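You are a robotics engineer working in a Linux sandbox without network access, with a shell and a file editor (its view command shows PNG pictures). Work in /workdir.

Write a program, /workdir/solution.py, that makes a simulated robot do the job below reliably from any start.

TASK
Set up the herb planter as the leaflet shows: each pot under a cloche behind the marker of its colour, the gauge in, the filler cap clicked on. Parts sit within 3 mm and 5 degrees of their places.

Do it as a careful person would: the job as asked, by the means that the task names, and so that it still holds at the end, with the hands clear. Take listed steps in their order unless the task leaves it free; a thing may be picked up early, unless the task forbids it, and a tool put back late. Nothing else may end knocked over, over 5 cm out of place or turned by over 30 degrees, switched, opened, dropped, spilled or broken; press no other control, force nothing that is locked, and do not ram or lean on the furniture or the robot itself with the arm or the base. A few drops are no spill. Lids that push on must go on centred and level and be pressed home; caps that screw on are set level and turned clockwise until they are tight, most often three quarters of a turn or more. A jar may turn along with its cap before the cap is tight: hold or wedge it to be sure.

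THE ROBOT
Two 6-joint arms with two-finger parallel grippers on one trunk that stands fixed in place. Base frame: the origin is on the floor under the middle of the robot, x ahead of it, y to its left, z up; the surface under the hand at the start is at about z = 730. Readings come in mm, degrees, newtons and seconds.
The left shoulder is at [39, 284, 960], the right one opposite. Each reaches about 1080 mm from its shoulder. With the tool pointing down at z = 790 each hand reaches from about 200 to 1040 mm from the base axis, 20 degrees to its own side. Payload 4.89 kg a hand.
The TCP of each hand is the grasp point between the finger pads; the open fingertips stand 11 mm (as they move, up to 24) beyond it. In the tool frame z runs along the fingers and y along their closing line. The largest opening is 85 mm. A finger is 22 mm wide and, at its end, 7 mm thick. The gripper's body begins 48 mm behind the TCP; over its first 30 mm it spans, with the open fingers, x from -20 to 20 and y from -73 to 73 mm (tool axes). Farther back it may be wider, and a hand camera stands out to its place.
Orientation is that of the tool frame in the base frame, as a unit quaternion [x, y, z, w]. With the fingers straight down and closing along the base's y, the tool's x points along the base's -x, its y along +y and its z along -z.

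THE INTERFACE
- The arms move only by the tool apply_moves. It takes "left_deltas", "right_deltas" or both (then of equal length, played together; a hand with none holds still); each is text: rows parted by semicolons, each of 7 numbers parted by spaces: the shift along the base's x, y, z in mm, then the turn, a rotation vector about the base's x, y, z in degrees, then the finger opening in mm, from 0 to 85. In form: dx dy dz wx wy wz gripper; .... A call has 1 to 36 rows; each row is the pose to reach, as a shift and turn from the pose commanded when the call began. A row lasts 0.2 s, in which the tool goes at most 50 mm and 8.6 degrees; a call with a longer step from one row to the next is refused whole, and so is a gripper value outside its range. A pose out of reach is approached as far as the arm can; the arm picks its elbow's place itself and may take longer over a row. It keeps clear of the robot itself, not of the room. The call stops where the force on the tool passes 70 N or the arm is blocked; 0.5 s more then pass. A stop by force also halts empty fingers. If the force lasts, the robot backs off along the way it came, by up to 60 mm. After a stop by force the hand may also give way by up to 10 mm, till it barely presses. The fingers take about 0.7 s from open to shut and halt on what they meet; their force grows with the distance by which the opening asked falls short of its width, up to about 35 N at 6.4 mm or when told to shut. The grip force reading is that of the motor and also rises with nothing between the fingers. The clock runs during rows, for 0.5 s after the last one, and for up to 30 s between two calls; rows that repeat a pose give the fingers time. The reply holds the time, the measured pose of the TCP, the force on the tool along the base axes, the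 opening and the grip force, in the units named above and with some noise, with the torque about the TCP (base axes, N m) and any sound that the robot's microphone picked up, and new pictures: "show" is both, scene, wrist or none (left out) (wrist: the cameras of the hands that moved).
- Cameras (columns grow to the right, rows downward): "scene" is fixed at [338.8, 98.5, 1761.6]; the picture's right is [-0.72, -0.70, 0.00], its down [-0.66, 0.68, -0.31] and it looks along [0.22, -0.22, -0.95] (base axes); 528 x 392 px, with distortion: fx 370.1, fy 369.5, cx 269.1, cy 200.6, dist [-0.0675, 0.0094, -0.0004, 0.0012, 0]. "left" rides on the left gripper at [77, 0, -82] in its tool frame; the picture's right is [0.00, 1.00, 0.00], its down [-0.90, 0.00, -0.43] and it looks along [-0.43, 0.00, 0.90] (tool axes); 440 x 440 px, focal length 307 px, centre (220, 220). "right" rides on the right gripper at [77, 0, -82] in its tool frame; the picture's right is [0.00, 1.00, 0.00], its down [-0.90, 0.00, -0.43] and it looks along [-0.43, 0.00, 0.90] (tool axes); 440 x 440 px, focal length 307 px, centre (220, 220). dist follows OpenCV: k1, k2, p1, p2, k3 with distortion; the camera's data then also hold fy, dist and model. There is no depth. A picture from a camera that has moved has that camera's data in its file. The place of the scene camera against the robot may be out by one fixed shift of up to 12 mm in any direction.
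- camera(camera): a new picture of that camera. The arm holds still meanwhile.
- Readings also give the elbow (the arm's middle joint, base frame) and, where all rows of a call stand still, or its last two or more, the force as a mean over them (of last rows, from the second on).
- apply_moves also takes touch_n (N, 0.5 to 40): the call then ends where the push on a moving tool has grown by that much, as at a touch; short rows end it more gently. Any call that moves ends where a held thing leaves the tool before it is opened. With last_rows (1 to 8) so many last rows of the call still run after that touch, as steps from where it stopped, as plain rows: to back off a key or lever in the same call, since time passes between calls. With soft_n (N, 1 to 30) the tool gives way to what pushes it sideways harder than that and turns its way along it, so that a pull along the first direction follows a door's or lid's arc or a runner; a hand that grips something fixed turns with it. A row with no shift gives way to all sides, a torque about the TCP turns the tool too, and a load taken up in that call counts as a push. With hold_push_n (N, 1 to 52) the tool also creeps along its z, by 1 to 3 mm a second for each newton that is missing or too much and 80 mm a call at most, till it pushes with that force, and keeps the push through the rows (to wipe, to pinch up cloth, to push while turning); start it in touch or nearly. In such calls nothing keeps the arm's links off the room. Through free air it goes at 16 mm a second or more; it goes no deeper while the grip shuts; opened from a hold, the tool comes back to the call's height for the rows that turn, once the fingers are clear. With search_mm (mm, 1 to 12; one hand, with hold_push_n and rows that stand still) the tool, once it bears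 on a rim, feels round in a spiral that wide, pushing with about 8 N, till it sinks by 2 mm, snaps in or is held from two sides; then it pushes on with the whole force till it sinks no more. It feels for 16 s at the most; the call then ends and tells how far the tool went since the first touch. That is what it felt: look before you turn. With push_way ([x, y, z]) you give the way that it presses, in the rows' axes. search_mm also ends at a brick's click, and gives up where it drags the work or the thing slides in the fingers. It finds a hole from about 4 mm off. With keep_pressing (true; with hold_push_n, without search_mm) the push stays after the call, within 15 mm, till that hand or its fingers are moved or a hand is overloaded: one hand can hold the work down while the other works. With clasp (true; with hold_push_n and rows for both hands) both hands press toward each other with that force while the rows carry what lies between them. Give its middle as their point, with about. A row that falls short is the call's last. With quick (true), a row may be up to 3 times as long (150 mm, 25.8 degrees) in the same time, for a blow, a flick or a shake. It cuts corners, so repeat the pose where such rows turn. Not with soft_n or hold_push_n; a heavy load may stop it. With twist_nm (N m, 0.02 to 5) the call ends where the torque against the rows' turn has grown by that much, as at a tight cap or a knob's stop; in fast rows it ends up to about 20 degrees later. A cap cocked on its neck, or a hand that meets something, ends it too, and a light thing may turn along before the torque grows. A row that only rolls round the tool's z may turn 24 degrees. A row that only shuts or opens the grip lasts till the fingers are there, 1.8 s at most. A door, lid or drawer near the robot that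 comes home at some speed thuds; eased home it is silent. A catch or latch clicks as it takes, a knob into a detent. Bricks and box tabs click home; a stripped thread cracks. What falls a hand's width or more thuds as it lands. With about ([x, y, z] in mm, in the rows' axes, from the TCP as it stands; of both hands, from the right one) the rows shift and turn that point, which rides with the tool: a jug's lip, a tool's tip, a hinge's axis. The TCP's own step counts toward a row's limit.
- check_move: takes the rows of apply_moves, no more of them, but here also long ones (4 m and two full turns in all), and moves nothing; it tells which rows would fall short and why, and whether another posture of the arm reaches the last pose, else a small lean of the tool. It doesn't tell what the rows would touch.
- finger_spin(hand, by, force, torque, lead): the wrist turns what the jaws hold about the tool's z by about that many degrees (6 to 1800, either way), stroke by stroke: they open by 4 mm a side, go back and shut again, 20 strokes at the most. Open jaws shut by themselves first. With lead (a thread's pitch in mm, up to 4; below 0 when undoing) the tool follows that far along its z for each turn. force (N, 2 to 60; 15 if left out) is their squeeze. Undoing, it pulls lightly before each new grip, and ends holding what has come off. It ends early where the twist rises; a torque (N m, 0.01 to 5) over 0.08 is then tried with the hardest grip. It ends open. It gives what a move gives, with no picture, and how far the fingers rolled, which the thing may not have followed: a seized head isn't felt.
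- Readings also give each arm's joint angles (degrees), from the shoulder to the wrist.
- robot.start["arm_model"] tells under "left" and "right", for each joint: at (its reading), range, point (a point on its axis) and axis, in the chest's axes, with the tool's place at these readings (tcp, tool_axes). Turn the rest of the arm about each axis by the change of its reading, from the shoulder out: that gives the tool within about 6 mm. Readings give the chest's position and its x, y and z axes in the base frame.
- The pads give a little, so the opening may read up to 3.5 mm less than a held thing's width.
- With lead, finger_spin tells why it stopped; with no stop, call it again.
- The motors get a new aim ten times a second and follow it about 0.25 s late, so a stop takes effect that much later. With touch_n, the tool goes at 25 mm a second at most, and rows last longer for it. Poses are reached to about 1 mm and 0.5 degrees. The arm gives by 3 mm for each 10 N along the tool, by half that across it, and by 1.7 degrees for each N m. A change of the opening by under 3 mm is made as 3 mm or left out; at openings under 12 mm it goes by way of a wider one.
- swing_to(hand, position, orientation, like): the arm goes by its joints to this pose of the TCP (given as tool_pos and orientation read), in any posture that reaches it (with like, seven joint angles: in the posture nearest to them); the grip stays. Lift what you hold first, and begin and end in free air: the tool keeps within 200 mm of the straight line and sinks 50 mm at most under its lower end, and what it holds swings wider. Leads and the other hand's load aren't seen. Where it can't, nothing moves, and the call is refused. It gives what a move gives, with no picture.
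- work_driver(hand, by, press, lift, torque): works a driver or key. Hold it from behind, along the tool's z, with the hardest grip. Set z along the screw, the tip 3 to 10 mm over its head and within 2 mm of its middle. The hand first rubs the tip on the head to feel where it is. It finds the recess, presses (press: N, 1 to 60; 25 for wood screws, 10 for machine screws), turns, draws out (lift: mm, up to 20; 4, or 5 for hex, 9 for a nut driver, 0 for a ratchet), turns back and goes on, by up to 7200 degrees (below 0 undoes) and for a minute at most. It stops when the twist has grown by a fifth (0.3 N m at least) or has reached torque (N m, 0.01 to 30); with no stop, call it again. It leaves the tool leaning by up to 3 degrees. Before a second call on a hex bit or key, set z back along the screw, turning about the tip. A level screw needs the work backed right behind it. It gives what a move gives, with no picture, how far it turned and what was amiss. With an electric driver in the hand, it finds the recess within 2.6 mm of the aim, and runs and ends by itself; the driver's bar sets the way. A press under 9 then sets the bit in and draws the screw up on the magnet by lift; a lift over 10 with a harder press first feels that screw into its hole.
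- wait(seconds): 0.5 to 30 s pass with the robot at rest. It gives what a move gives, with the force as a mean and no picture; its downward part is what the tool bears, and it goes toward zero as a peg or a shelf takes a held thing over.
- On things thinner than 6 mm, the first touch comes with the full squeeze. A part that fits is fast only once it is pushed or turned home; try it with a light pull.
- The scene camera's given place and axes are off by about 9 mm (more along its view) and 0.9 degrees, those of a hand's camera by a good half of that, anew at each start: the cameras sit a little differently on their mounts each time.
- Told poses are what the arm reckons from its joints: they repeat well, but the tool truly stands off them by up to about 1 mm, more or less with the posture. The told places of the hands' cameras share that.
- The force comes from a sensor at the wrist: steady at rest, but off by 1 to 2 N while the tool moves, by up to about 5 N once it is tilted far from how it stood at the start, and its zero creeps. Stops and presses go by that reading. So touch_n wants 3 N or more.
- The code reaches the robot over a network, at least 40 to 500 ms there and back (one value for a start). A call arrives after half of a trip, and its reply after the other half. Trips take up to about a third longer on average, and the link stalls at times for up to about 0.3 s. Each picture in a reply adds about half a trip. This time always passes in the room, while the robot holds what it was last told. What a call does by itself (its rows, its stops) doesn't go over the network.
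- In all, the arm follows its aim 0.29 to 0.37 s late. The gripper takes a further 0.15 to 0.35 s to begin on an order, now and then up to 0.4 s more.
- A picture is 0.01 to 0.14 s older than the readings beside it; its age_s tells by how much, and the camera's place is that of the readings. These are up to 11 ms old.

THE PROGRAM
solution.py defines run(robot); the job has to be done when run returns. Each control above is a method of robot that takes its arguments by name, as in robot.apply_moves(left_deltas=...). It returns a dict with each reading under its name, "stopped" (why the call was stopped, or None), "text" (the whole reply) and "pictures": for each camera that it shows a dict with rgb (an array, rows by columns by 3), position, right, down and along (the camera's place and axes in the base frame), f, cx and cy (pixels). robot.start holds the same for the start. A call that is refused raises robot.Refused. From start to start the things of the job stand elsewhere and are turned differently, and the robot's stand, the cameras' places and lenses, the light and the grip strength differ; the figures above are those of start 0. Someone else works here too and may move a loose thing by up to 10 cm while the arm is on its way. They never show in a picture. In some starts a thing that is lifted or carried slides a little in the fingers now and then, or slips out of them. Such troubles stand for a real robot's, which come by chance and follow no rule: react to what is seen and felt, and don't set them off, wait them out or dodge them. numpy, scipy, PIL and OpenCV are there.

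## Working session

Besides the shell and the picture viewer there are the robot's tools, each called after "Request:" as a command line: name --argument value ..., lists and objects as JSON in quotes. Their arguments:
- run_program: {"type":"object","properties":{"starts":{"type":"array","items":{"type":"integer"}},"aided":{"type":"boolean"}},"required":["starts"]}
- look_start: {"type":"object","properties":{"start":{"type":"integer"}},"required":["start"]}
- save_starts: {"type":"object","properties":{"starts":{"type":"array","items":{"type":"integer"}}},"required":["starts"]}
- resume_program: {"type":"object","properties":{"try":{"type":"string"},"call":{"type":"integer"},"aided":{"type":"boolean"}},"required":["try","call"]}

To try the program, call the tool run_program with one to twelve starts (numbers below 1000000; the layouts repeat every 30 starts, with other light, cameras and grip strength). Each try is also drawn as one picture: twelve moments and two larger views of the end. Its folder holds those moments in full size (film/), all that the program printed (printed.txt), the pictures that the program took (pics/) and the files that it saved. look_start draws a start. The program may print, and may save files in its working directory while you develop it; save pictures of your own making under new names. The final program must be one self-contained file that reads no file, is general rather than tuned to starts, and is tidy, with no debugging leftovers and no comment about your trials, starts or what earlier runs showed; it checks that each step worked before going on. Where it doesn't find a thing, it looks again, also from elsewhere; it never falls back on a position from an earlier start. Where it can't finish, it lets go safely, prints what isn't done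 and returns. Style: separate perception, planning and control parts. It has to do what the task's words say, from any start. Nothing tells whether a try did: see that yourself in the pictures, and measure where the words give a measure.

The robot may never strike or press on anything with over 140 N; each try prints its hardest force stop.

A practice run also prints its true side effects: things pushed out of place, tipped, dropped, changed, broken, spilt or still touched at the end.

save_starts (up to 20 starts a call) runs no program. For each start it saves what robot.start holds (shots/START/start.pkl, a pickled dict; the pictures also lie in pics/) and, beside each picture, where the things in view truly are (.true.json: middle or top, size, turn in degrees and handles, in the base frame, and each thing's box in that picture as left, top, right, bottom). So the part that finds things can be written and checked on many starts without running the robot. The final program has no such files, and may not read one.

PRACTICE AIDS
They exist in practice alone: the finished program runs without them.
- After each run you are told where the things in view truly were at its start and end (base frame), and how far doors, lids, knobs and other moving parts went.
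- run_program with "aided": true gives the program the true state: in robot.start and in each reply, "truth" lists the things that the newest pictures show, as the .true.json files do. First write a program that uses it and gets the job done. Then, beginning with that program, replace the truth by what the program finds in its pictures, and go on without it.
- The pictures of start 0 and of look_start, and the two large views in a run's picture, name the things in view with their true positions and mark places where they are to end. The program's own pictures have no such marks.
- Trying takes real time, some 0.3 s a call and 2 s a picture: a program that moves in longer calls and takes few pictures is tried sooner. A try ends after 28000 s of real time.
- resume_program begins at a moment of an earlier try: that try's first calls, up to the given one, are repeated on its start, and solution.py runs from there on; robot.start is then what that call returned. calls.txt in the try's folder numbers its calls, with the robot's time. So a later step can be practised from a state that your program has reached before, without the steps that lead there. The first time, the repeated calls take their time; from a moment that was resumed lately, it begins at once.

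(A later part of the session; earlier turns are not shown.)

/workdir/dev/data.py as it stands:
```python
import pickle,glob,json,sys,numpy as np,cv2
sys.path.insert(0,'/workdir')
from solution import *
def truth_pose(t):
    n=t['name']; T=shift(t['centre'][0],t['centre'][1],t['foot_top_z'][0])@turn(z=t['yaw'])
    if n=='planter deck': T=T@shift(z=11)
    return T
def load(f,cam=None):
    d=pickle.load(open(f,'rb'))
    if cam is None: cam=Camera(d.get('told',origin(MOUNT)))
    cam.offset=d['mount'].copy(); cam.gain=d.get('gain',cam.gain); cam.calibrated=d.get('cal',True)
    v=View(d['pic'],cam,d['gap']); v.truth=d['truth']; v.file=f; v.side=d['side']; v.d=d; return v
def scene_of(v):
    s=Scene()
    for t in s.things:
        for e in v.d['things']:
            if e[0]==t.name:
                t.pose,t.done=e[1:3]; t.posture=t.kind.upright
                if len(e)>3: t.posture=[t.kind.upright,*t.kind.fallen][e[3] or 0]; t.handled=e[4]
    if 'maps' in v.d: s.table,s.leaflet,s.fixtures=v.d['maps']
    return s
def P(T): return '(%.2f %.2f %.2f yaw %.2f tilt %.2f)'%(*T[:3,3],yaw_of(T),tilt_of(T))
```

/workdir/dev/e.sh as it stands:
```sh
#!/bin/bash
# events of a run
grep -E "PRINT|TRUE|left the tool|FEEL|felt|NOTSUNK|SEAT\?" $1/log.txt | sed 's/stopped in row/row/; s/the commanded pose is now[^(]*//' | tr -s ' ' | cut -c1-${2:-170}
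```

```bash
cd /workdir && cat dev/src/25_fit.py; cat dev/ov2.py; cat dev/ov.py
```

```text
# =============================================================================
# Perception: fitting shapes to the edges in pictures
# =============================================================================

@dataclass
class Edges:
    """Points on the edges of a shape, with the edges' directions and outward sides."""
    points: np.ndarray
    along: np.ndarray
    outward: np.ndarray
    cue: str = "rgb"

    def where(self, keep):
        return Edges(self.points[keep], self.along[keep], self.outward[keep], self.cue)

    def moved(self, pose):
        return Edges(apply(pose, self.points), self.along @ pose[:3, :3].T, self.outward @ pose[:3, :3].T, self.cue)

    def facing(self, eye):
        """How squarely the wall under each point faces the eye."""
        return (unit(eye - self.points) * self.outward).sum(1)

    def unhidden(self, eye, solids, pose=np.eye(4), beyond=1.0):
        """The points that solids at this pose leave in sight; with `beyond`, those that have none behind either."""
        eye, probes = apply(inv(pose), eye), apply(inv(pose), self.points + 1.4 * self.outward)
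        probes = eye + beyond * (probes - eye)
        keep = np.ones(len(probes), bool)
        for solid in solids:
            keep &= ~solid.hides(eye, probes, 0.5)
        return self.where(keep)


def level_edges(polygon, spacing, cue="rgb"):
    """The edges of a level polygon whose corners run anticlockwise."""
    points, along = resample(polygon, spacing)
    return Edges(points, along, np.cross(along, UP), cue)


def line_edges(start, end, count, outward, cue="rgb"):
    start, end = np.array(start, float), np.array(end, float)
    points = start + (np.arange(count)[:, None] + 0.5) / count * (end - start)
    return Edges(points, np.tile(unit(end - start), (count, 1)), np.tile(np.array(outward, float), (count, 1)), cue)


def outline_edges(solid, eye, cue, spacing=1.5):
    """The outline of a solid as it shows from the eye."""
    sight = unit(solid.corners.mean(0) - eye)
    rays = solid.corners - eye
    flat = 1000 * rays @ np.linalg.svd(sight[None])[2][1:].T / (rays @ sight)[:, None]
    hull = solid.corners[cv2.convexHull(flat.astype(np.float32), returnPoints=False).ravel()]
    points, along = resample(hull, spacing)
    outward = unit(np.cross(along, points - eye))
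    outward *= np.sign(((points - hull.mean(0)) * outward).sum(1))[:, None]
    return Edges(points, along, outward, cue)


def part_edges(thing, eye):
    """The edges of a small part that show from the eye."""
    kind = thing.kind
    sunk = thing.done or (kind.holder and not thing.fallen)
    pieces = kind.pieces[:1] if sunk else kind.pieces
    result = [outline_edges(solid, eye, thing.colour).unhidden(eye, pieces, beyond=2.0).unhidden(eye, kind.black)
              for solid in pieces]
    if thing.fallen:
        result += [outline_edges(solid, eye, "dark").unhidden(eye, kind.solids, beyond=2.0) for solid in kind.black]
        return result + [level_edges(outline, 1.5, cue).unhidden(eye, kind.solids) for outline, cue in kind.mouth]
    for outline, cue in kind.marks:
        edges = level_edges(outline, 1.5, cue)
        result.append(edges.where(edges.facing(eye) > 0.1))
    return result


def trough_edges(eye):
    rim = level_edges(planter_outline(TROUGH_HEIGHT), 4.0, "white")
    return [rim.where(rim.facing(eye) < 0.0)]


def deck_edges(eye, seated):
    outline = level_edges(planter_outline(0), 6.0)
    x, y = outline.points[:, 0], outline.points[:, 1]
    behind_rail = (y < -50) & (x > RAIL_X[0] - 25) & (x < RAIL_X[1] + 25) & (eye[1] > RAIL_Y + 0.25 * eye[2])
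    rail = level_edges(rail_outline(RAIL_TOP), 8.0)
    result = [outline.where((outline.facing(eye) < 0.05) & ~behind_rail), rail.where(rail.facing(eye) > 0.15),
              level_edges(ring(7.65, NECK_TOP, NECK), 2.5, "dark"),
              level_edges(ring(5.2, SOCKET_TOP, SOCKET), 2.0, "dark")]
    if seated:
        seam = level_edges(planter_outline(-DECK_PLATE), 6.0, "dark")
        result.append(seam.where(seam.facing(eye) > 0.15))
    for hole_x in HOLE_X:
        hole = level_edges(ring(HOLE_RADIUS, 0.0, (hole_x, HOLE_Y)), 4.0)
        result.append(hole.where(hole.facing(eye) > -0.05))
        for side in (-1, 1):
            slot_x, slot_y = hole_x + 6.2 * side, RAIL_Y + 1.7 * side
            result += [line_edges((hole_x - 4.5, slot_y, RAIL_TOP), (hole_x + 4.5, slot_y, RAIL_TOP),
                                  5, (0, side, 0), "dark"),
                       line_edges((slot_x, RAIL_Y - 0.8, RAIL_TOP), (slot_x, RAIL_Y + 0.8, RAIL_TOP),
                                  3, (side, 0, 0), "dark")]
    return result


def finger_edges(gap):
    """The edges of the pads of the open fingers, in the tool frame."""
    tip = tip_reach(gap)
    result = []
    for side in (-1, 1):
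        y = side * gap / 2
        result += [line_edges((-10.7, y, tip - 33), (-10.7, y, tip - 9), 16, (-1, 0, 0), "dark"),
                   line_edges((-5, y, tip), (5, y, tip), 10, (0, 0, 1), "dark"),
                   line_edges((11.2, y + side * 1.4, tip - 34), (11.2, y + side * 1.4, tip - 9), 10,
                              (0, side, 0), "dark"),
                   line_edges((11.2, y + side * 1.5, tip - 3.3), (11.2, y + side * 5.5, tip - 3.3), 6, (0, 0, 1))]
    return result


def edge_pixels(view, edges, pose):
    """Where edges show in a view, with their directions and their outward normals there."""
    pixels, ahead, outside = (view.project(apply(pose, edges.points + 0.1 * way))
                              for way in (0, edges.along, edges.outward))
    along = unit(ahead - pixels)
    normals = along[:, ::-1] * [-1, 1]
    return pixels, along, normals * np.where((normals * (outside - pixels)).sum(1) < 0, -1, 1)[:, None]


def sample(image, pixels):
    pixels = pixels.astype(np.float32)
    return cv2.remap(image, pixels[..., 0], pixels[..., 1], cv2.INTER_CUBIC, borderMode=cv2.BORDER_REPLICATE)


class Matches:
    """Where a picture shows the edges of a shape, each point sought within `reach` pixels across its edge."""
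    STEP = 0.25

    def __init__(self, view, groups, pose, reach):
        self.view, self.sought = view, 0
        found = [(np.zeros((0, 3)), np.zeros((0, 2)), np.zeros((0, 2)))]
        for cue in sorted({edges.cue for edges in groups}):
            points, along, outward = (np.vstack([getattr(edges, name) for edges in groups if edges.cue == cue])
                                      for name in ("points", "along", "outward"))
            if len(points):
                self.sought += len(points)
                found.append(self._seek(Edges(points, along, outward, cue), pose, reach))
        self.points, self.pixels, self.normals = (np.vstack(column) for column in zip(*found))

    def _seek(self, edges, pose, reach):
        pixels, along, normals = edge_pixels(self.view, edges, pose)
        offsets = np.arange(-reach - 1.5, reach + 1.51, self.STEP)
        image = self.view.cue(edges.cue)
        profile = np.mean([sample(image, (pixels + aside * along)[:, None] + offsets[:, None] * normals[:, None])
                           for aside in (-0.8, 0.0, 0.8)], axis=0)
        slope = gaussian_filter1d(profile, 2.4, axis=1, order=1, mode="nearest") / self.STEP
        slope = norm(slope, axis=2) / 1.5 if edges.cue == "rgb" else -slope
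        middle = slope[:, 1:-1]
        peaks = (middle >= slope[:, :-2]) & (middle > slope[:, 2:]) & (abs(offsets[1:-1]) <= reach)
        best = np.where(peaks, middle * np.exp(-0.5 * (offsets[1:-1] / reach) ** 2), 0).argmax(1)
        rows = np.arange(len(best))
        before, peak, after = (slope[rows, best + k] for k in range(3))
        place = offsets[best + 1] + self.STEP * 0.5 * (before - after) / np.minimum(before - 2 * peak + after, -1e-6)
        good = peaks[rows, best] & (peak > 4.0)
        return edges.points[good], (pixels + place[:, None] * normals)[good], normals[good]

    def errors(self, pose, offset=None):
        return ((self.view.project(apply(pose, self.points), offset) - self.pixels) * self.normals).sum(1)


def shown_edges(view, shape, pose):
    """`shape` gives the edges that show from a view's eye, both in the shape's frame."""
    groups = [edges.where(view.shows(apply(pose, edges.points))) for edges in shape(apply(inv(pose), view.eye))]
    if view.load is not None:
        solids, held = view.load
        groups = [edges.unhidden(apply(inv(pose), view.eye), solids, inv(pose) @ held) for edges in groups]
    return [edges for edges in groups if len(edges.points)]


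def match_shape(view, shape, pose, reach):
    return Matches(view, shown_edges(view, shape, pose), pose, reach)


@dataclass
class Fit:
    pose: np.ndarray
    sought: int     # how many edge points are in view
    count: int      # how many of them were found where the pose puts them
    spread: float   # how far the shape could shift on the level without the pictures telling

    @property
    def share(self):
        return self.count / max(1, self.sought)

    @property
    def hidden(self):
        return self.sought < 25

    @property
    def glimpsed(self):
        return self.share > 0.35 and self.count >= 15

    @property
    def shows(self):
        return self.share > 0.55 and self.count >= 15

    @property
    def good(self):
        return self.shows and self.spread < 2.0


def fit_shape(shape, views, guess, leeway, reach=8.0, pivot=np.eye(4)):
    """The pose near `guess` at which a shape's edges lie on those in the pictures.

    `leeway` tells how far the shape is expected to shift along the pivot's axes and to turn about them.
    """
    change, leeway = np.zeros(6), np.array(leeway, float)

    def pose(six):
        return guess @ pivot @ nudge(six) @ inv(pivot)

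    def errors(six):
        return np.concatenate([match.errors(pose(six)) for match in matches])

    for span in [span for span in (14, 8, 5, 3, 2, 1.5) if span <= reach]:
        matches = [match_shape(view, shape, pose(change), span) for view in views]
        for _ in range(4):
            error = errors(change)
            slopes = np.array([(errors(change + 0.01 * axis) - error) / 0.01 for axis in np.eye(6)]).T
            weight = 1 / (1 + (error / (0.3 * span)) ** 2)
            certainty = slopes.T @ (weight[:, None] * slopes) + np.diag(leeway ** -2)
            change = change - np.linalg.solve(certainty, slopes.T @ (weight * error) + change / leeway ** 2)
    count = int((abs(errors(change)) < 1.0).sum())
    spread = np.linalg.eigvalsh(certainty[:2, :2])[0] ** -0.5
    return Fit(pose(change), sum(match.sought for match in matches), count, spread)


def best_fit(shape, views, guesses, *options):
    """Of the fits that begin at these guesses, the one that finds the most edges."""
    return max((fit_shape(shape, views, guess, *options) for guess in guesses), key=lambda fit: fit.count)


def seek_slide(shape, view, pose, way):
    """The pose to which a shape has slid this way: where its crosswise edges show the most contrast."""
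    slides = np.arange(-3.0, 20.0, 0.5)
    score = np.zeros(len(slides))
    for edges in shown_edges(view, shape, pose):
        normals = edge_pixels(view, edges, pose)[2]
        track = view.project(apply(pose, edges.points + slides[:, None, None] * way))
        crosswise = (unit(track[-1] - track[0]) * normals).sum(1) ** 2
        inside, outside = (sample(view.cue(edges.cue), track + side * normals) for side in (-1.5, 1.5))
        contrast = norm(inside - outside, axis=2) if edges.cue == "rgb" else np.maximum(inside - outside, 0)
        score += np.sqrt(contrast) @ crosswise
    return pose @ shift(*(way * slides[(score * (1 - 0.01 * abs(slides))).argmax()]))


def seek_fingers(view):
    """A first calibration of a hand camera, from where the open fingers show."""
    light = cv2.GaussianBlur(np.log(view.raw.mean(2) + 20), (0, 0), 1.5)
    groups = [edges for edges in finger_edges(view.gap) if edges.cue == "dark"]
    points = np.vstack([edges.points for edges in groups])
    outward = np.vstack([edges.outward for edges in groups])
    steps = np.arange(-14.0, 14.1, 1.0)
    trials = np.array(list(itertools.product(steps, steps, steps[::2])))
    moved = trials @ view.told[:3, :3].T

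    def brightness(side):
        return sample(light, view.project(apply(view.tool, points + side * outward) - moved[:, None], np.zeros(6)))

    contrast = np.minimum(brightness(1.0) - brightness(-1.0), 0.5).sum(1)
    view.camera.offset = np.r_[trials[contrast.argmax()], 0, 0, 0]
    calibrate([view], reaches=(5, 3, 2, 1.5))


def calibrate(views, shape=None, pose=np.eye(4), reaches=(5, 3, 2, 1.5)):
    """Refines a camera's offset from views of its open fingers and, if given, of a shape at rest.

    Returns the share of the shape's edges that then fit.
    """
    camera = views[0].camera
    leeway = np.array([10, 10, 10, 0.5, 0.5, 0.5, 10, 10, 3, 0.3, 0.3, 3])
    finger_weight = (0.6 if shape else 1.0) / np.sqrt(len(views))

    def errors(values):
        return np.concatenate([finger_weight * match.errors(match.view.tool, values[:6]) for match in fingers]
                              + [match.errors(pose @ nudge(values[6:]), values[:6]) for match in others]
                              + [0.3 * values / leeway])

    for reach in reaches:
        fingers = [Matches(view, finger_edges(view.gap), view.tool, reach) for view in views]
        others = [match_shape(view, shape, pose, reach) for view in views if shape]
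        values = least_squares(errors, np.r_[camera.offset, np.zeros(6)], loss="cauchy", f_scale=0.25 * reach).x
        camera.offset, pose = values[:6], pose @ nudge(values[6:])
    return sum((abs(match.errors(pose)) < 1.0).sum() for match in others) / max(1, sum(m.sought for m in others))
"""ov2.py run out R S cols name truthkey n... : crops with the believed (magenta) and true (cyan) edges"""
import sys; sys.path.insert(0,'/workdir/dev')
from ov import *
run,out,R,S,cols,name,key=sys.argv[1],sys.argv[2],int(sys.argv[3]),int(sys.argv[4]),int(sys.argv[5]),sys.argv[6],sys.argv[7]; ims=[]
for a in sys.argv[8:]:
    v=load('runs/%s/v%03d.pkl'%(run,int(a))); s=scene_of(v); th=[t for t in s.things if name in t.name][0]
    held=v.d['hold'] and v.d['hold'][0]==th.name
    pose=v.tool@inv(v.d['hold'][1]) if held else th.pose
    tr=[t for t in v.truth if key in t['name']]
    c=np.array(tr[0]['centre'],float) if tr else origin(pose)
    img,x0,y0=crop(v,v.project(c),R,S)
    if pose is not None: draw(img,v,s.edges(th,apply(inv(pose),v.eye)),pose,S,x0,y0,(0,255,255))
    cv2.putText(img,a,(4,14),0,0.5,(255,255,255),1); ims.append(img)
montage(ims,cols,out)
"""overlay: python dev/ov.py run out scale n:thing[:held|seat] ..."""
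import sys; sys.path.insert(0,'/workdir/dev')
from data import *
def draw(img,v,groups,pose,S,x0,y0,col=(255,0,255)):
    for e in groups:
        e=e.where(v.shows(apply(pose,e.points)))
        for p in v.project(apply(pose,e.points)): cv2.circle(img,(int(round((p[0]-x0+.5)*S)),int(round((p[1]-y0+.5)*S))),1,col,-1)
def crop(v,c,R,S):
    x0,y0=int(c[0]-R),int(c[1]-R)
    big=cv2.copyMakeBorder(v.raw,300,300,300,300,0)
    return cv2.resize(big[y0+300:y0+300+2*R,x0+300:x0+300+2*R],None,fx=S,fy=S,interpolation=cv2.INTER_CUBIC),x0,y0
def montage(ims,cols,out):
    while len(ims)%cols: ims.append(np.zeros_like(ims[0]))
    cv2.imwrite(out,np.vstack([np.hstack(ims[i:i+cols]) for i in range(0,len(ims),cols)])[...,::-1])
if __name__=='__main__':
    run,out,R,S,cols=sys.argv[1],sys.argv[2],int(sys.argv[3]),int(sys.argv[4]),int(sys.argv[5]); ims=[]
    for a in sys.argv[6:]:
        n,name=a.split(':')[:2]; v=load('%s/v%03d.pkl'%(run,int(n))); s=scene_of(v)
        th=[t for t in s.things if name in t.name][0]
        held=v.d['hold'] and v.d['hold'][0]==th.name
        pose=v.tool@inv(v.d['hold'][1]) if held else th.pose
        c=v.project(apply(pose,np.vstack([p.corners for p in th.kind.solids]).mean(0)))
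        img,x0,y0=crop(v,c,R,S)
        draw(img,v,s.edges(th,apply(inv(pose),v.eye)),pose,S,x0,y0)
        cv2.putText(img,a,(4,14),0,0.5,(255,255,255),1); ims.append(img)
    montage(ims,cols,out)
```

```bash
cd /workdir && python3 dev/ov.py runs/023_start19 /tmp/a.png 70 3 3 "132:cloche 2" "135:cloche 2" "127:cloche 2" "128:cloche 2" "155:cloche 2" "141:cloche 2"; sed -n 1,120p dev/src/20_view.py
```

```text
# =============================================================================
# Perception: pictures
# =============================================================================

TABLE_RGB = np.array([130.0, 158.0, 122.0])

# Ranges of hue, saturation and brightness in a picture that is balanced on the table's green.
COLOUR_RANGES = {"red": [((-15, 19), (0.48, 1), (0.2, 9))],
                 "yellow": [((38, 66), (0.5, 1), (0.35, 9))],
                 "blue": [((198, 240), (0.42, 1), (0.2, 9))],
                 "teal": [((160, 194), (0.33, 1), (0.3, 9))],
                 "green": [((113, 148), (0.33, 1), (0.15, 9))],
                 "white": [((-60, 300), (0, 0.18), (0.66, 9))],
                 "beige": [((30, 80), (0, 0.36), (0.5, 9)), ((-60, 300), (0, 0.08), (0.7, 9))],
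                 "grey": [((140, 260), (0, 0.28), (0.15, 0.7)), ((-60, 300), (0, 0.07), (0.15, 0.62))],
                 "wood": [((20, 36), (0.4, 0.8), (0.25, 0.9))],
                 "table": [((85, 135), (0.13, 0.36), (0.25, 9))]}

# The same for faces that are turned up into the glare of the light.
GLARE_RANGES = {"red": [((-15, 15), (0.27, 1), (0.7, 9))],
                "yellow": [((34, 58), (0.24, 1), (0.7, 9))],
                "blue": [((198, 240), (0.25, 1), (0.7, 9))]}

# Weights of red, green and blue under which a thing of this colour is brighter than its background.
COLOUR_CUES = {"red": (1.0, -2.0, 0.6), "yellow": (0.0, 1.0, -0.8), "blue": (-1.0, 0.0, 1.0),
               "teal": (-1.0, 0.0, 1.0), "green": (-0.7, 1.0, -0.6), "white": (0.5, 0.0, 0.5),
               "dark": (-0.33, -0.33, -0.33)}


class Camera:
    """What is known of a hand camera. Its views share it, so they all gain from a better calibration."""

    def __init__(self, position):
        self.mount = shift(*(position - origin(MOUNT))) @ MOUNT     # as told, in the tool frame
        self.offset = np.zeros(6)                                   # what that is off by
        self.gain = np.ones(3)
        self.calibrated = False

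    def balance(self, views):
        """Takes out the camera's colour cast, so that the table gets its usual green."""
        pixels = np.vstack([view.raw[::3, ::3].reshape(-1, 3) for view in views]).astype(float)
        green = pixels[(pixels[:, 1] > 1.04 * pixels[:, [0, 2]].max(1)) & (pixels[:, 1] > 60)]
        if len(green) > 0.05 * len(pixels):
            self.gain = TABLE_RGB / np.median(green, axis=0)


class View:
    """A picture of a hand camera, with its geometry."""

    def __init__(self, picture, camera, gap):
        self.raw = np.asarray(picture["rgb"])[..., :3]
        self.camera, self.gap = camera, gap
        self.load = None    # the solids of what the hand holds, and their pose
        axes = np.array([picture["right"], picture["down"], picture["along"]], float).T
        self.told = shift(*picture["position"])
        self.told[:3, :3] = Rotation.from_matrix(axes).as_matrix()
        self.tool = self.told @ inv(camera.mount)
        focal, column, row = picture["f"], picture["cx"] - 0.5, picture["cy"] - 0.5
        self.lens = np.array([[focal, 0, column], [0, focal, row], [0, 0, 1]])

    @property
    def eye(self):
        return apply(self.told, self.camera.offset[:3])

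    def projection(self, offset=None):
        return self.lens @ inv(self.told @ nudge(self.camera.offset if offset is None else offset))[:3]

    def project(self, points, offset=None):
        projection = self.projection(offset)
        scaled = points @ projection[:, :3].T + projection[:, 3]
        return scaled[..., :2] / np.maximum(scaled[..., 2:], 1.0)

    def on_plane(self, pixel, z):
        """The point at height z that shows at this pixel."""
        ray = np.linalg.solve(self.projection()[:, :3], np.r_[pixel, 1.0])
        return self.eye + ray * (z - self.eye[2]) / ray[2]

    def inside(self, pixels, margin=3.0):
        size = np.array(self.raw.shape[1::-1])
        return ((pixels > margin) & (pixels < size - 1 - margin)).all(-1)

    def behind_fingers(self, points, margin=0.6):
        to_tool = inv(self.tool)
        eye = apply(to_tool, self.eye)
        rays = apply(to_tool, points) - eye
        rays = np.where(abs(rays) < 1e-9, 1e-9, rays)[:, None]
        boxes = finger_boxes(self.gap)
        low, high = (boxes[:, 0] - margin - eye) / rays, (boxes[:, 1] + margin - eye) / rays
        enter, leave = np.minimum(low, high).max(2), np.maximum(low, high).min(2)
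        return ((enter < leave) & (enter < 1) & (leave > 0)).any(1)

    def shows(self, points):
        return self.inside(self.project(points)) & ~self.behind_fingers(points)

    def silhouette(self, solids, margin):
        """The pixels that convex solids cover, each given by its corners in the base frame."""
        mask = np.zeros(self.raw.shape[:2], np.uint8)
        for corners in solids:
            pixels = np.clip(self.project(corners), -5000, 5000).round().astype(np.int32)
            cv2.fillConvexPoly(mask, cv2.convexHull(pixels), 1)
        return cv2.dilate(mask, np.ones((2 * margin + 1,) * 2, np.uint8)) > 0

    @cached_property
    def unhidden(self):
        boxes = [np.array(list(itertools.product(*corners.T))) for corners in finger_boxes(self.gap)]
        return ~self.silhouette([apply(self.tool, corners) for corners in boxes], 3)

    @property
    def rgb(self):
        gain = self.camera.gain
        return np.minimum(self.raw * gain, 255 * gain.min()).astype(np.float32)

    @property
    def hsv(self):
        """Hue (-60 to 300), saturation and brightness, as three images."""
        hue, saturation, brightness = cv2.split(cv2.cvtColor(self.rgb / 255, cv2.COLOR_RGB2HSV))
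        return np.where(hue > 300, hue - 360, hue), saturation, brightness

    def mask(self, colour, glare=False):
        """The pixels of this colour."""
```

View /tmp/a.png

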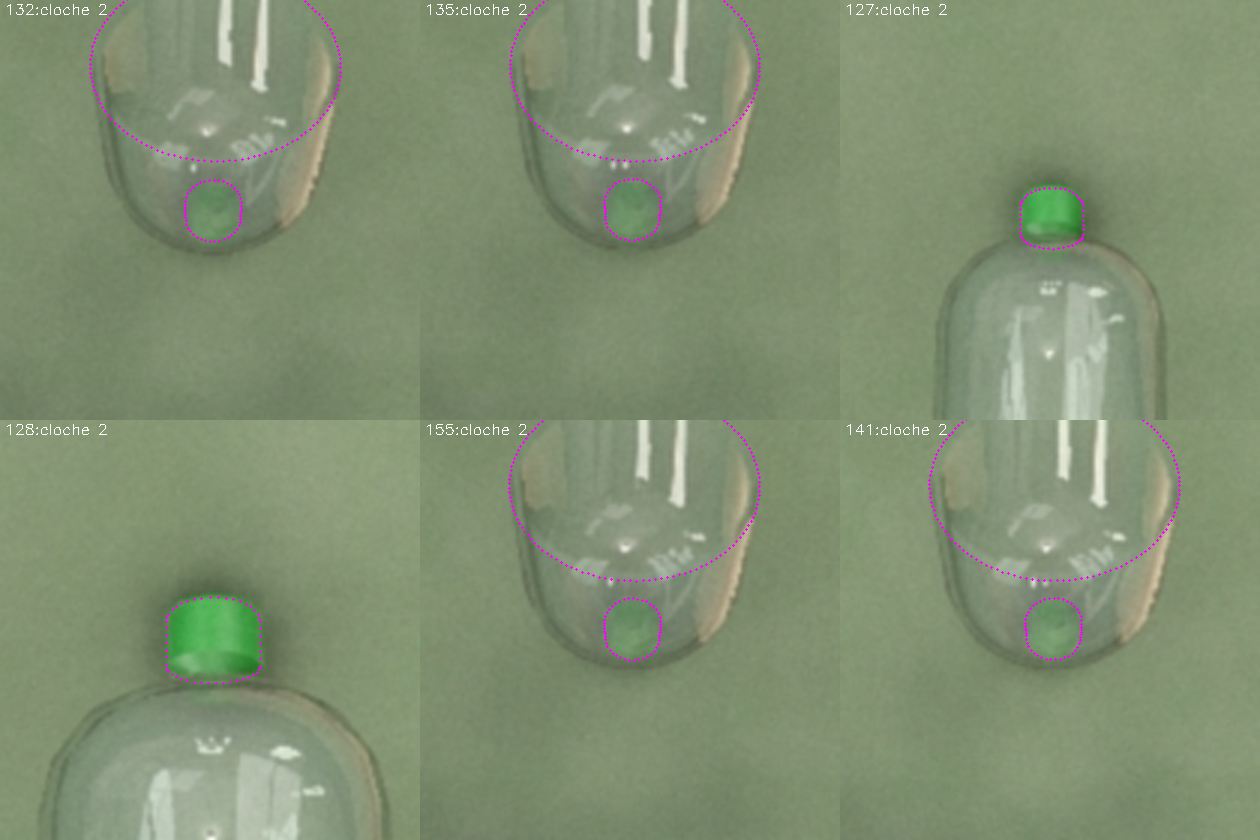

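```bash
cd /workdir && cat dev/data.py | head -60; grep -l "fit cloche . p1" runs/*/log.txt | while read f; do echo $f $(grep -E "fit cloche . p1.*ttilt 12" $f | wc -l); done
```

```text
import pickle,glob,json,sys,numpy as np,cv2
sys.path.insert(0,'/workdir')
from solution import *
def truth_pose(t):
    n=t['name']; T=shift(t['centre'][0],t['centre'][1],t['foot_top_z'][0])@turn(z=t['yaw'])
    if n=='planter deck': T=T@shift(z=11)
    return T
def load(f,cam=None):
    d=pickle.load(open(f,'rb'))
    if cam is None: cam=Camera(d.get('told',origin(MOUNT)))
    cam.offset=d['mount'].copy(); cam.gain=d.get('gain',cam.gain); cam.calibrated=d.get('cal',True)
    v=View(d['pic'],cam,d['gap']); v.truth=d['truth']; v.file=f; v.side=d['side']; v.d=d; return v
def scene_of(v):
    s=Scene()
    for t in s.things:
        for e in v.d['things']:
            if e[0]==t.name:
                t.pose,t.done=e[1:3]; t.posture=t.kind.upright
                if len(e)>3: t.posture=[t.kind.upright,*t.kind.fallen][e[3] or 0]; t.handled=e[4]
    if 'maps' in v.d: s.table,s.leaflet,s.fixtures=v.d['maps']
    return s
def P(T): return '(%.2f %.2f %.2f yaw %.2f tilt %.2f)'%(*T[:3,3],yaw_of(T),tilt_of(T))
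runs/017_start3/log.txt 32
runs/017_start8/log.txt 22
runs/018_start3/log.txt 10
runs/018_start8/log.txt 7
runs/020_start19/log.txt 0
runs/020_start21/log.txt 0
runs/021_start27/log.txt 6
runs/021_start30/log.txt 12
runs/021_start34/log.txt 0
runs/023_start19/log.txt 56
runs/023_start48/log.txt 16
runs/023_start54/log.txt 6
runs/023_start57/log.txt 0
```

```bash
cd /workdir && sed -n 120,240p dev/src/20_view.py; for s in 47 48 54 56 58; do echo "== $s"; bash dev/e.sh runs/023_start$s 130 | grep -v "SEAT?" | head -24; done
```

```text
        """The pixels of this colour."""
        hsv = self.hsv
        return self.unhidden & np.any(
            [np.all([(low <= image) & (image <= high) for image, (low, high) in zip(hsv, ranges)], axis=0)
             for ranges in COLOUR_RANGES[colour] + (GLARE_RANGES.get(colour, []) if glare else [])], axis=0)

    def cue(self, name):
        """An image in which things of this colour are bright; "rgb" is the picture itself."""
        picture = self.raw.astype(np.float32)
        return picture if name == "rgb" else picture @ (self.camera.gain * COLOUR_CUES[name]).astype(np.float32)


class Chart:
    """A square grid on a level plane, onto which pictures are mapped as if seen from straight above."""

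    def __init__(self, centre, reach, cell):
        self.cell = cell
        self.corner = np.array(centre[:2], float) - reach
        self.size = 2 * int(reach / cell) + 1

    def cells(self, points):
        return (points[..., :2] - self.corner) / self.cell

    def point(self, column, row):
        return self.corner + self.cell * np.stack([column, row], axis=-1)

    def draw(self, view, image, z):
        plane = np.array([[self.cell, 0, self.corner[0]], [0, self.cell, self.corner[1]], [0, 0, z], [0, 0, 1]])
        return cv2.warpPerspective(image.astype(np.float32), view.projection() @ plane, (self.size, self.size),
                                   flags=cv2.INTER_LINEAR | cv2.WARP_INVERSE_MAP)

    def share(self, views, masks, z):
        """For each cell, the share of the views of it in which it lies on their mask."""
        seen = sum(self.draw(view, view.unhidden, z) for view in views)
        return sum(self.draw(view, mask, z) for view, mask in zip(views, masks)) / np.maximum(seen, 0.5)

    def largest_patch(self, cells):
        """The convex outline of the largest broad patch of these cells, or None."""
        contours = cv2.findContours(broad(cells), cv2.RETR_EXTERNAL, cv2.CHAIN_APPROX_SIMPLE)[0]
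        return self.point(*cv2.convexHull(max(contours, key=cv2.contourArea))[:, 0].T) if contours else None


def broad(mask):
    """A mask without its specks and thin lines."""
    return cv2.morphologyEx(mask.astype(np.uint8), cv2.MORPH_OPEN, np.ones((7, 7), np.uint8))


def depth_within(outline, point):
    """How far a point lies inside an outline, seen from above; below 0 outside it."""
    return cv2.pointPolygonTest(outline[:, :2].astype(np.float32), (float(point[0]), float(point[1])), True)


def section_kernel(section, yaw, cell):
    """A filter that gives 1 where a section is filled and its surroundings are empty."""
    fine = 4
    half = int((norm(section[0][:, :2], axis=1).max() + 16) / cell)
    side = (2 * half + 1) * fine
    core = np.zeros((side, side), np.uint8)
    outlines = [apply(turn(z=yaw), outline)[:, :2] * fine / cell + (side - 1) / 2 for outline in section]
    cv2.fillPoly(core, [outline.round().astype(np.int32) for outline in outlines], 1)
    away = cv2.distanceTransform(1 - core, cv2.DIST_L2, 3) * cell / fine
    halo = (away > 4) & (away < 14)
    kernel = core / core.sum() - halo / halo.sum()
    return kernel.reshape(2 * half + 1, fine, 2 * half + 1, fine).sum((1, 3)).astype(np.float32)


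def seek(thing, posture, views, centre, reach, ground):
    """Yields likely level frames of a thing that rests near the centre, each with a score, the best first."""
    large = thing.kind.large
    chart = Chart(centre, reach + 160 * large, 4.0 if large else 2.0)
    masks = [view.mask(thing.colour, glare=posture is not thing.kind.upright) for view in views]
    filled = chart.share(views, masks, ground + posture.rest + posture.section[0][0, 2])
    score, yaws = np.zeros_like(filled), np.zeros_like(filled)
    for yaw in np.arange(0, posture.symmetry or 1, 4.0 if large else 10.0) - posture.symmetry / 2:
        kernel = section_kernel(posture.section, yaw, chart.cell)
        response = cv2.filter2D(filled, -1, kernel, borderType=cv2.BORDER_CONSTANT)
        yaws[response > score] = yaw
        score = np.maximum(score, response)
    while score.max() > 0.2:
        row, column = np.unravel_index(score.argmax(), score.shape)
        yield shift(*chart.point(column, row), ground + posture.rest) @ turn(z=yaws[row, column]), score.max()
        cv2.circle(score, (int(column), int(row)), int(30 / chart.cell), 0, -1)


def leaflet_panel(view):
    """The pixels of the leaflet's view from above: a dark panel on white paper that holds the teal cap."""
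    _, saturation, brightness = view.hsv
    paper = (brightness > 0.62) & (saturation < 0.25)
    ink = broad(~paper) & view.unhidden
    teal = view.mask("teal")
    for contour in sorted(cv2.findContours(ink, cv2.RETR_LIST, cv2.CHAIN_APPROX_NONE)[0], key=cv2.contourArea)[::-1]:
        panel = cv2.fillConvexPoly(np.zeros_like(ink), cv2.convexHull(contour), 1)
        border = cv2.dilate(panel, np.ones((7, 7), np.uint8)) > cv2.dilate(panel, np.ones((3, 3), np.uint8))
        if (panel.sum() > 600 and view.inside(contour[:, 0]).all() and (teal & (panel > 0)).sum() > 5
                and (paper & view.unhidden)[border].mean() > 0.75 and np.median(brightness[panel > 0]) < 0.45):
            return panel > 0
    return None


def read_leaflet(view):
    """The colours of the herbs from the deck's far end to its filler end, if the view shows them."""
    panel = leaflet_panel(view)
    if panel is None:
        return None
    pixels = np.argwhere(panel)
    length = np.linalg.svd(pixels - pixels.mean(0), full_matrices=False)[2][0]
    along = (pixels @ length - (pixels @ length).min()) / np.ptp(pixels @ length)
    if np.median(along[view.mask("teal")[panel]]) < 0.5:
        along = 1 - along
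    deck_x = (2 * along - 1) * HALF_LENGTH
    hue, saturation, brightness = (image[panel] for image in view.hsv)
    chroma = np.maximum(saturation * brightness - 0.08, 0)
    amounts = {}
    for colour in HERB_COLOURS:
        low, high = COLOUR_RANGES[colour][0][0]
        weight = chroma * ((low - 5 < hue) & (hue < high - 5))
        amounts[colour] = np.array([weight[abs(deck_x - x) < 30].sum() for x in HOLE_X])
    if any(amount.max() < max(0.3, 0.65 * amount.sum()) for amount in amounts.values()):
        return None
    order = sorted(HERB_COLOURS, key=lambda colour: amounts[colour].argmax())
    return order if [amounts[colour].argmax() for colour in order] == [0, 1, 2] else None
== 47
[41 91s] TRUE planter trough [450.0, -23.0, 759.0] yaw -90.0 tilt 0
[68 138s] TRUE planter deck [734.0, -8.0, 753.0] yaw 1.0 tilt 0
[68 138s] PRINT the deck: it is not between the fingers
[92 178s] STOP row 6 (right hand): the held thing left the tool; (734.3 -49.2 801.5 yaw 0.8 tilt 0.4) [1.1 0.4 0.3] gap 0.0
[92 178s] PRINT the deck: it slipped out of the fingers
[124 238s] FEEL from (408.1 -21.6 825.3 yaw -89.9 tilt 0.5)
[125 250s] felt [-8.7 -4.5 -3.1] [ 1.76 -0.77 5.82] time: 250.3 left_tool_pos: [420.2, 570.2, 1020.2] left_orientation: [0.001, 1.
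[125 250s] NOTSUNK the deck [ 6.4 -9.1 4.8] F [ 1.76 -0.77 5.82]
[143 281s] TRUE planter trough [441.0, -27.0, 759.0] yaw -91.0 tilt 0
[374 707s] STOP row 14 (left hand): the held thing left the tool; (562.6 7.3 894.4 yaw -68.7 tilt 0.1) [ 0. 0.2 -0.5] gap 0.0
[374 707s] PRINT the yellow marker: it slipped out of the fingers
[379 715s] TRUE yellow chives marker [575.0, 10.0, 731.0] yaw -40.0 tilt 90
[387 756s] PRINT the yellow marker: no hand can get at it
[390 762s] TRUE yellow chives marker [558.0, -19.0, 731.0] yaw -40.0 tilt 90
[485 969s] TRUE blue parsley marker [398.0, -86.0, 812.0] yaw -91.0 tilt 0
[645 1258s] PRINT The planter is set up.
== 48
[47 107s] TRUE planter trough [499.0, -17.0, 759.0] yaw 90.0 tilt 0
[474 963s] STOP row 18 (right hand): the held thing left the tool; (708.4 -332.8 979.5 yaw 14.5 tilt 0.4) [-0.2 0.9 -0.6] gap 0.0
[474 963s] PRINT cloche 2: it slipped out of the fingers
[479 972s] TRUE cloche [747.0, -528.0, 769.0] yaw 93.0 tilt 124
[529 1100s] PRINT cloche 2: a finger of the other hand met something
[637 1339s] PRINT The planter is set up.
== 54
[47 98s] TRUE planter trough [450.0, -21.0, 759.0] yaw 90.0 tilt 0
[287 548s] STOP row 9 (left hand): the held thing left the tool; (604.4 127.4 891.4 yaw -40.2 tilt 0.5) [ 0.2 1. -0.2] gap 0.0
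[287 548s] PRINT the red marker: it slipped out of the fingers
[292 556s] TRUE red basil marker [624.0, 132.0, 741.0] yaw -25.0 tilt 90
[317 631s] PRINT the red marker: the fingers shut to 0 mm
[320 636s] TRUE red basil marker [724.0, 98.0, 741.0] yaw 24.0 tilt 90
[320 636s] TRUE yellow chives marker [731.0, 165.0, 759.0] yaw 1.0 tilt 0
[320 636s] TRUE blue parsley marker [641.0, 164.0, 759.0] yaw 1.0 tilt 0
[320 636s] TRUE water gauge [798.0, 166.0, 783.0] yaw -89.0 tilt 0
[320 636s] TRUE planter deck board [759.0, 93.0, 750.0] yaw -89.0 tilt 0
[392 788s] STOP row 8 (left hand): the held thing left the tool; (732.1 165.1 816.9 yaw 0.3 tilt 0.2) [ 0. 0.5 -0.7] gap 0.0
[392 788s] PRINT the yellow marker: it slipped out of the fingers
[418 845s] STOP row 8 (left hand): the held thing left the tool; (650.7 100.3 895.0 yaw -33.9 tilt 0.2) [ 0.2 1.5 -1.4] gap 0.0
[418 845s] PRINT the yellow marker: it slipped out of the fingers
[423 854s] TRUE yellow chives marker [659.0, 94.0, 741.0] yaw -39.0 tilt 90
[504 1025s] FEEL from (410.1 -76.9 852.2 yaw -89.6 tilt 14.2)
[505 1029s] felt [ -0.8 1.3 -14.7] [-0.77 1.4 6.35] time: 1029.4 left_tool_pos: [409.3, -75.6, 837.5] left_orientation: [0.699, 0.
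[574 1150s] STOP row 15 (right hand): the held thing left the tool; (618.8 -317.5 943.1 yaw 8.4 tilt 0.3) [-0.5 -0.4 -0.7] gap 0.0
[574 1150s] PRINT cloche 1: it slipped out of the fingers
[579 1159s] TRUE cloche [636.0, -127.0, 759.0] yaw -178.0 tilt 124
[712 1414s] PRINT The planter is set up.
== 56
[27 57s] TRUE planter trough [719.0, -170.0, 759.0] yaw -177.0 tilt 0
[31 65s] PRINT the trough: a finger met something on the way down
[81 163s] TRUE planter trough [551.0, -140.0, 759.0] yaw 90.0 tilt 0
[572 1053s] PRINT The planter is set up.
== 58
[51 89s] TRUE planter trough [482.0, -289.0, 759.0] yaw 148.0 tilt 0
[55 95s] PRINT the trough: a finger met something on the way down
[58 100s] TRUE planter trough [449.0, -280.0, 759.0] yaw 149.0 tilt 0
[104 179s] TRUE planter trough [359.0, -21.0, 759.0] yaw 90.0 tilt 0
[593 970s] PRINT The planter is set up.
```

```bash
cd /workdir && cat dev/s.sh; echo; echo ==58; bash dev/s.sh runs/023_start58 20 62 | cut -c1-170 | grep -v "fit cloche\|fit the .* pot\|marker\|gauge\|cap" ; echo ==56; bash dev/s.sh runs/023_start56 20 36 | cut -c1-170 | grep -v "fit cloche\|fit the .* pot\|marker\|gauge\|cap"; echo ==54; bash dev/s.sh runs/023_start54 292 322 | cut -c1-190 | grep -v "fit the red marker p[0234]"
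```

```text
#!/bin/bash
# s.sh rundir from to
awk -v a=$2 -v b=$3 '{n=substr($1,2)+0; if(n>=a&&n<=b) print}' $1/log.txt | sed 's/stopped in row/row/; s/the force on the tool changed by as much as was asked[^(]*/TOUCH /' | tr -s ' ' | cut -c1-${4:-165}

==58
[21 42s] look v009 right (758.6 -398.2 989.2 yaw 0.1 tilt 14.9) gap 85.1
[23 43s] look v010 right (761.6 -403.1 989.2 yaw 0.1 tilt 14.9) gap 85.1
[26 51s] look v011 left (439.9 139.9 1070.5 yaw 0.2 tilt 0.2) gap 85.1
[28 54s] look v012 left (740.2 140.0 1069.2 yaw -0.1 tilt 12.1) gap 85.1
[30 57s] look v013 left (719.9 -130.1 1070.4 yaw 0.0 tilt 11.9) gap 85.1
[32 60s] look v014 left (440.4 -130.6 1070.0 yaw 0.1 tilt 0.3) gap 85.1
[36 68s] look v015 right (440.0 -680.7 1070.3 yaw -0.2 tilt 0.2) gap 85.1
[38 71s] look v016 right (740.5 -680.1 1069.9 yaw 0.2 tilt 11.7) gap 85.1
[40 74s] look v017 right (720.2 -399.7 1070.1 yaw 0.0 tilt 12.2) gap 85.1
[42 78s] look v018 right (439.9 -400.1 1069.7 yaw -0.0 tilt 0.4) gap 85.1
[44 81s] look v019 right (759.1 -401.4 989.9 yaw 0.0 tilt 14.5) gap 85.1
[46 82s] look v020 right (762.5 -401.2 989.5 yaw 0.0 tilt 15.1) gap 85.1
[46 82s] ===== the trough draw_trough
[48 85s] look v021 right (540.6 -306.8 959.8 yaw -31.7 tilt 0.2) gap 85.1
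[48 85s] fit the trough p0 [21] (540.9 -306.4 730.0 yaw -31.7 tilt 0.0) 1.00/155/0.3 err [-0.1 -0.4 -0. ] yaw 0.3
[51 89s] look v022 right (514.3 -350.5 841.2 yaw -31.6 tilt 0.3) gap 29.6
[51 89s] TRUE planter trough [482.0, -289.0, 759.0] yaw 148.0 tilt 0
[51 89s] fit the trough p0 [21, 22] (540.9 -306.4 730.0 yaw -31.7 tilt 0.0) 0.67/157/0.3 err [ 58.9 -17.4 -0. ] yaw 0.3
[55 95s] STOP row 12 (right hand): TOUCH (513.9 -349.7 806.0 yaw -31.7 tilt 0.1) [-0.4 -0.4 0.5] gap 29.6
[55 95s] PRINT the trough: a finger met something on the way down
[58 100s] look v023 right (540.9 -306.5 970.1 yaw -36.8 tilt 0.2) gap 84.7
[58 100s] TRUE planter trough [449.0, -280.0, 759.0] yaw 149.0 tilt 0
[60 104s] look v024 right (540.9 -306.6 970.1 yaw 63.1 tilt 0.2) gap 84.7
[60 104s] fit the trough p0 [24] (449.8 -281.3 730.0 yaw -31.3 tilt 0.0) 1.00/144/0.2 err [ 0.8 -1.3 -0. ] yaw -0.3
[60 104s] fit the trough p0 [23] (449.5 -280.2 730.0 yaw -31.4 tilt 0.0) 1.00/112/0.2 err [ 0.5 -0.2 -0. ] yaw -0.4
[60 104s] fit the trough p0 [24] (478.8 -298.9 730.0 yaw -31.3 tilt 0.0) 0.68/108/1.4 err [ 29.8 -18.9 -0. ] yaw -0.3
[60 104s] fit the trough p0 [23] (482.9 -300.5 730.0 yaw -31.3 tilt 0.0) 0.62/81/8.0 err [ 33.9 -20.5 -0. ] yaw -0.3
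[60 104s] fit the trough p0 [24] (508.7 -317.1 730.0 yaw -31.3 tilt 0.0) 0.53/101/0.4 err [ 59.7 -37.1 -0. ] yaw -0.3
[60 104s] fit the trough p0 [23] (522.1 -324.4 730.0 yaw -31.4 tilt 0.0) 0.57/89/1.1 err [ 73.1 -44.4 -0. ] yaw -0.4
[60 104s] fit the trough p0 [24] (434.8 -272.2 730.0 yaw -31.3 tilt 0.0) 0.87/117/0.3 err [-14.2 7.8 -0. ] yaw -0.3
[60 104s] fit the trough p0 [23] (428.4 -267.3 730.0 yaw -31.4 tilt 0.0) 0.84/83/0.3 err [-20.6 12.7 -0. ] yaw -0.4
==56
[22 50s] look v009 right (964.3 -290.3 990.3 yaw -0.1 tilt 15.1) gap 85.2
[22 50s] ===== the trough draw_trough
[24 53s] look v010 right (786.6 -179.0 959.3 yaw 3.8 tilt 0.2) gap 85.2
[24 53s] fit the trough p0 [10] (786.5 -178.3 730.0 yaw 3.7 tilt 0.0) 1.00/155/0.3 err [ 0.5 -0.3 -0. ] yaw -0.3
[27 57s] look v011 right (790.6 -230.2 841.7 yaw 3.8 tilt 0.4) gap 30.0
[27 57s] TRUE planter trough [719.0, -170.0, 759.0] yaw -177.0 tilt 0
[27 57s] fit the trough p0 [10, 11] (786.4 -178.3 730.0 yaw 3.7 tilt 0.0) 0.67/156/0.3 err [67.4 -8.3 -0. ] yaw 0.7
[31 65s] STOP row 10 (right hand): TOUCH (790.5 -230.1 808.5 yaw 3.3 tilt 0.4) [ 0.1 0. -0.5] gap 30.0
[31 65s] PRINT the trough: a finger met something on the way down
[34 69s] look v012 right (786.3 -178.3 969.5 yaw -31.5 tilt 0.3) gap 85.2
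[36 74s] look v013 right (786.3 -178.4 970.2 yaw 68.2 tilt 0.2) gap 85.2
[36 74s] fit the trough p0 [13] (719.2 -170.0 730.0 yaw 3.3 tilt 0.0) 1.00/90/0.2 err [ 0.2 -0. -0. ] yaw 0.3
[36 74s] fit the trough p0 [12] (718.6 -170.4 730.0 yaw 3.1 tilt 0.0) 1.00/131/0.2 err [-0.4 -0.4 -0. ] yaw 0.1
[36 74s] fit the trough p0 [13] (756.6 -168.0 730.0 yaw 3.2 tilt 0.0) 0.54/68/0.2 err [37.6 2. -0. ] yaw 0.2
[36 74s] fit the trough p0 [12] (752.4 -168.6 730.0 yaw 3.2 tilt 0.0) 0.67/98/4.8 err [33.4 1.4 -0. ] yaw 0.2
[36 74s] fit the trough p0 [12] (691.6 -171.9 730.0 yaw 3.1 tilt 0.0) 0.84/98/0.3 err [-27.4 -1.9 -0. ] yaw 0.1
[36 74s] fit the trough p0 [13] (693.3 -171.6 730.0 yaw 3.3 tilt 0.0) 0.77/62/0.4 err [-25.7 -1.6 -0. ] yaw 0.3
[36 74s] fit the trough p0 [13] (771.8 -167.1 730.0 yaw 3.2 tilt 0.0) 0.48/61/0.3 err [52.8 2.9 0. ] yaw 0.2
[36 74s] fit the trough p0 [12] (778.9 -167.1 730.0 yaw 3.2 tilt 0.0) 0.56/91/0.6 err [59.9 2.9 -0. ] yaw 0.2
==54
[292 556s] look v072 left (605.1 127.5 969.5 yaw -78.1 tilt 0.1) gap 85.1
[292 556s] TRUE red basil marker [624.0, 132.0, 741.0] yaw -25.0 tilt 90
[294 561s] look v073 left (605.0 127.0 970.4 yaw 21.6 tilt 0.4) gap 85.1
[294 561s] SEAT? the red marker [72, 73] [0. 0. 0.] [-0. -0. 0.] 0.00/0/8.0 err [-215.6 -60.2 70.5] ttilt 90
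[294 561s] fit the red marker p1 [73, 72] (633.6 147.8 741.5 yaw -24.3 tilt 90.0) 0.89/170/0.1 err [ 2. -1.1 0.5] ttilt 90
[294 561s] fit the red marker p1 [73, 72] (618.0 113.7 741.5 yaw 155.6 tilt 90.0) 0.52/100/0.2 err [ 1.7 -1.4 0.5] ttilt 90
[294 561s] fit the red marker p1 [72, 73] (633.6 147.8 741.5 yaw -24.3 tilt 90.0) 0.88/169/0.1 err [ 2. -1.1 0.5] ttilt 90
[294 561s] fit the red marker p1 [72, 73] (618.5 111.1 731.5 yaw 153.9 tilt 90.0) 0.38/72/0.2 err [ 2.6 -4.3 -9.5] ttilt 90
[294 561s] fit the red marker p1 [72, 73] (398.0 50.1 731.5 yaw 1.9 tilt 90.0) 0.20/10/0.9 err [-225.4 -100.4 -9.5] ttilt 90
[294 561s] fit the red marker p1 [72, 73] (405.1 6.2 731.5 yaw 177.7 tilt 90.0) 0.43/24/0.6 err [-218.1 -107.4 -9.5] ttilt 90
[297 575s] look v074 left (623.0 123.7 930.2 yaw -114.1 tilt 0.1) gap 85.1
[297 575s] fit the red marker p1 [74] (633.8 147.6 741.5 yaw -25.2 tilt 90.0) 0.95/92/0.2 err [ 1.9 -1.2 0.5] ttilt 90
[299 578s] look v075 left (622.8 123.8 817.9 yaw -115.2 tilt 0.2) gap 57.9
[299 578s] fit the red marker p1 [74, 75] (633.2 148.2 741.5 yaw -24.7 tilt 90.0) 0.92/178/0.1 err [ 1.4 -0.6 0.5] ttilt 90
[304 590s] STOP row 16 (left hand): TOUCH (622.2 125.3 759.3 yaw -114.2 tilt 0.1) [-0.3 0.5 0.6] gap 57.9
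[315 622s] STOP row 28 (left hand): TOUCH (595.4 137.3 763.6 yaw -29.8 tilt 0.2) [-0.2 0.7 1.2] gap 0.0
[317 631s] PRINT the red marker: the fingers shut to 0 mm
[320 636s] look v076 left (623.2 128.5 970.2 yaw -77.3 tilt 0.2) gap 85.1
[320 636s] TRUE red basil marker [724.0, 98.0, 741.0] yaw 24.0 tilt 90
[320 636s] TRUE yellow chives marker [731.0, 165.0, 759.0] yaw 1.0 tilt 0
[320 636s] TRUE blue parsley marker [641.0, 164.0, 759.0] yaw 1.0 tilt 0
[320 636s] TRUE water gauge [798.0, 166.0, 783.0] yaw -89.0 tilt 0
[320 636s] TRUE planter deck board [759.0, 93.0, 750.0] yaw -89.0 tilt 0
[322 641s] look v077 left (624.5 128.3 969.8 yaw 22.6 tilt 0.2) gap 85.1
[322 641s] SEAT? the red marker [76, 77] [0. 0. 0.] [-0. -0. 0.] 0.00/0/8.0 err [-315.6 -26.2 70.5] ttilt 90
[322 641s] fit the red marker p1 [76, 77] (718.1 114.0 741.5 yaw 24.9 tilt 90.0) 0.95/181/0.2 err [ 1.9 -0.7 0.5] ttilt 90
[322 641s] fit the red marker p1 [76, 77] (733.5 80.1 741.5 yaw -156.5 tilt 90.0) 0.55/104/0.2 err [ 2.1 -1. 0.5] ttilt 90
[322 641s] fit the red marker p1 [76, 77] (718.1 114.0 741.5 yaw 24.9 tilt 90.0) 0.95/181/0.2 err [ 1.9 -0.7 0.5] ttilt 90
[322 641s] fit the red marker p1 [76, 77] (733.6 80.1 741.5 yaw -156.2 tilt 90.0) 0.54/103/0.2 err [ 2.1 -1. 0.5] ttilt 90
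```

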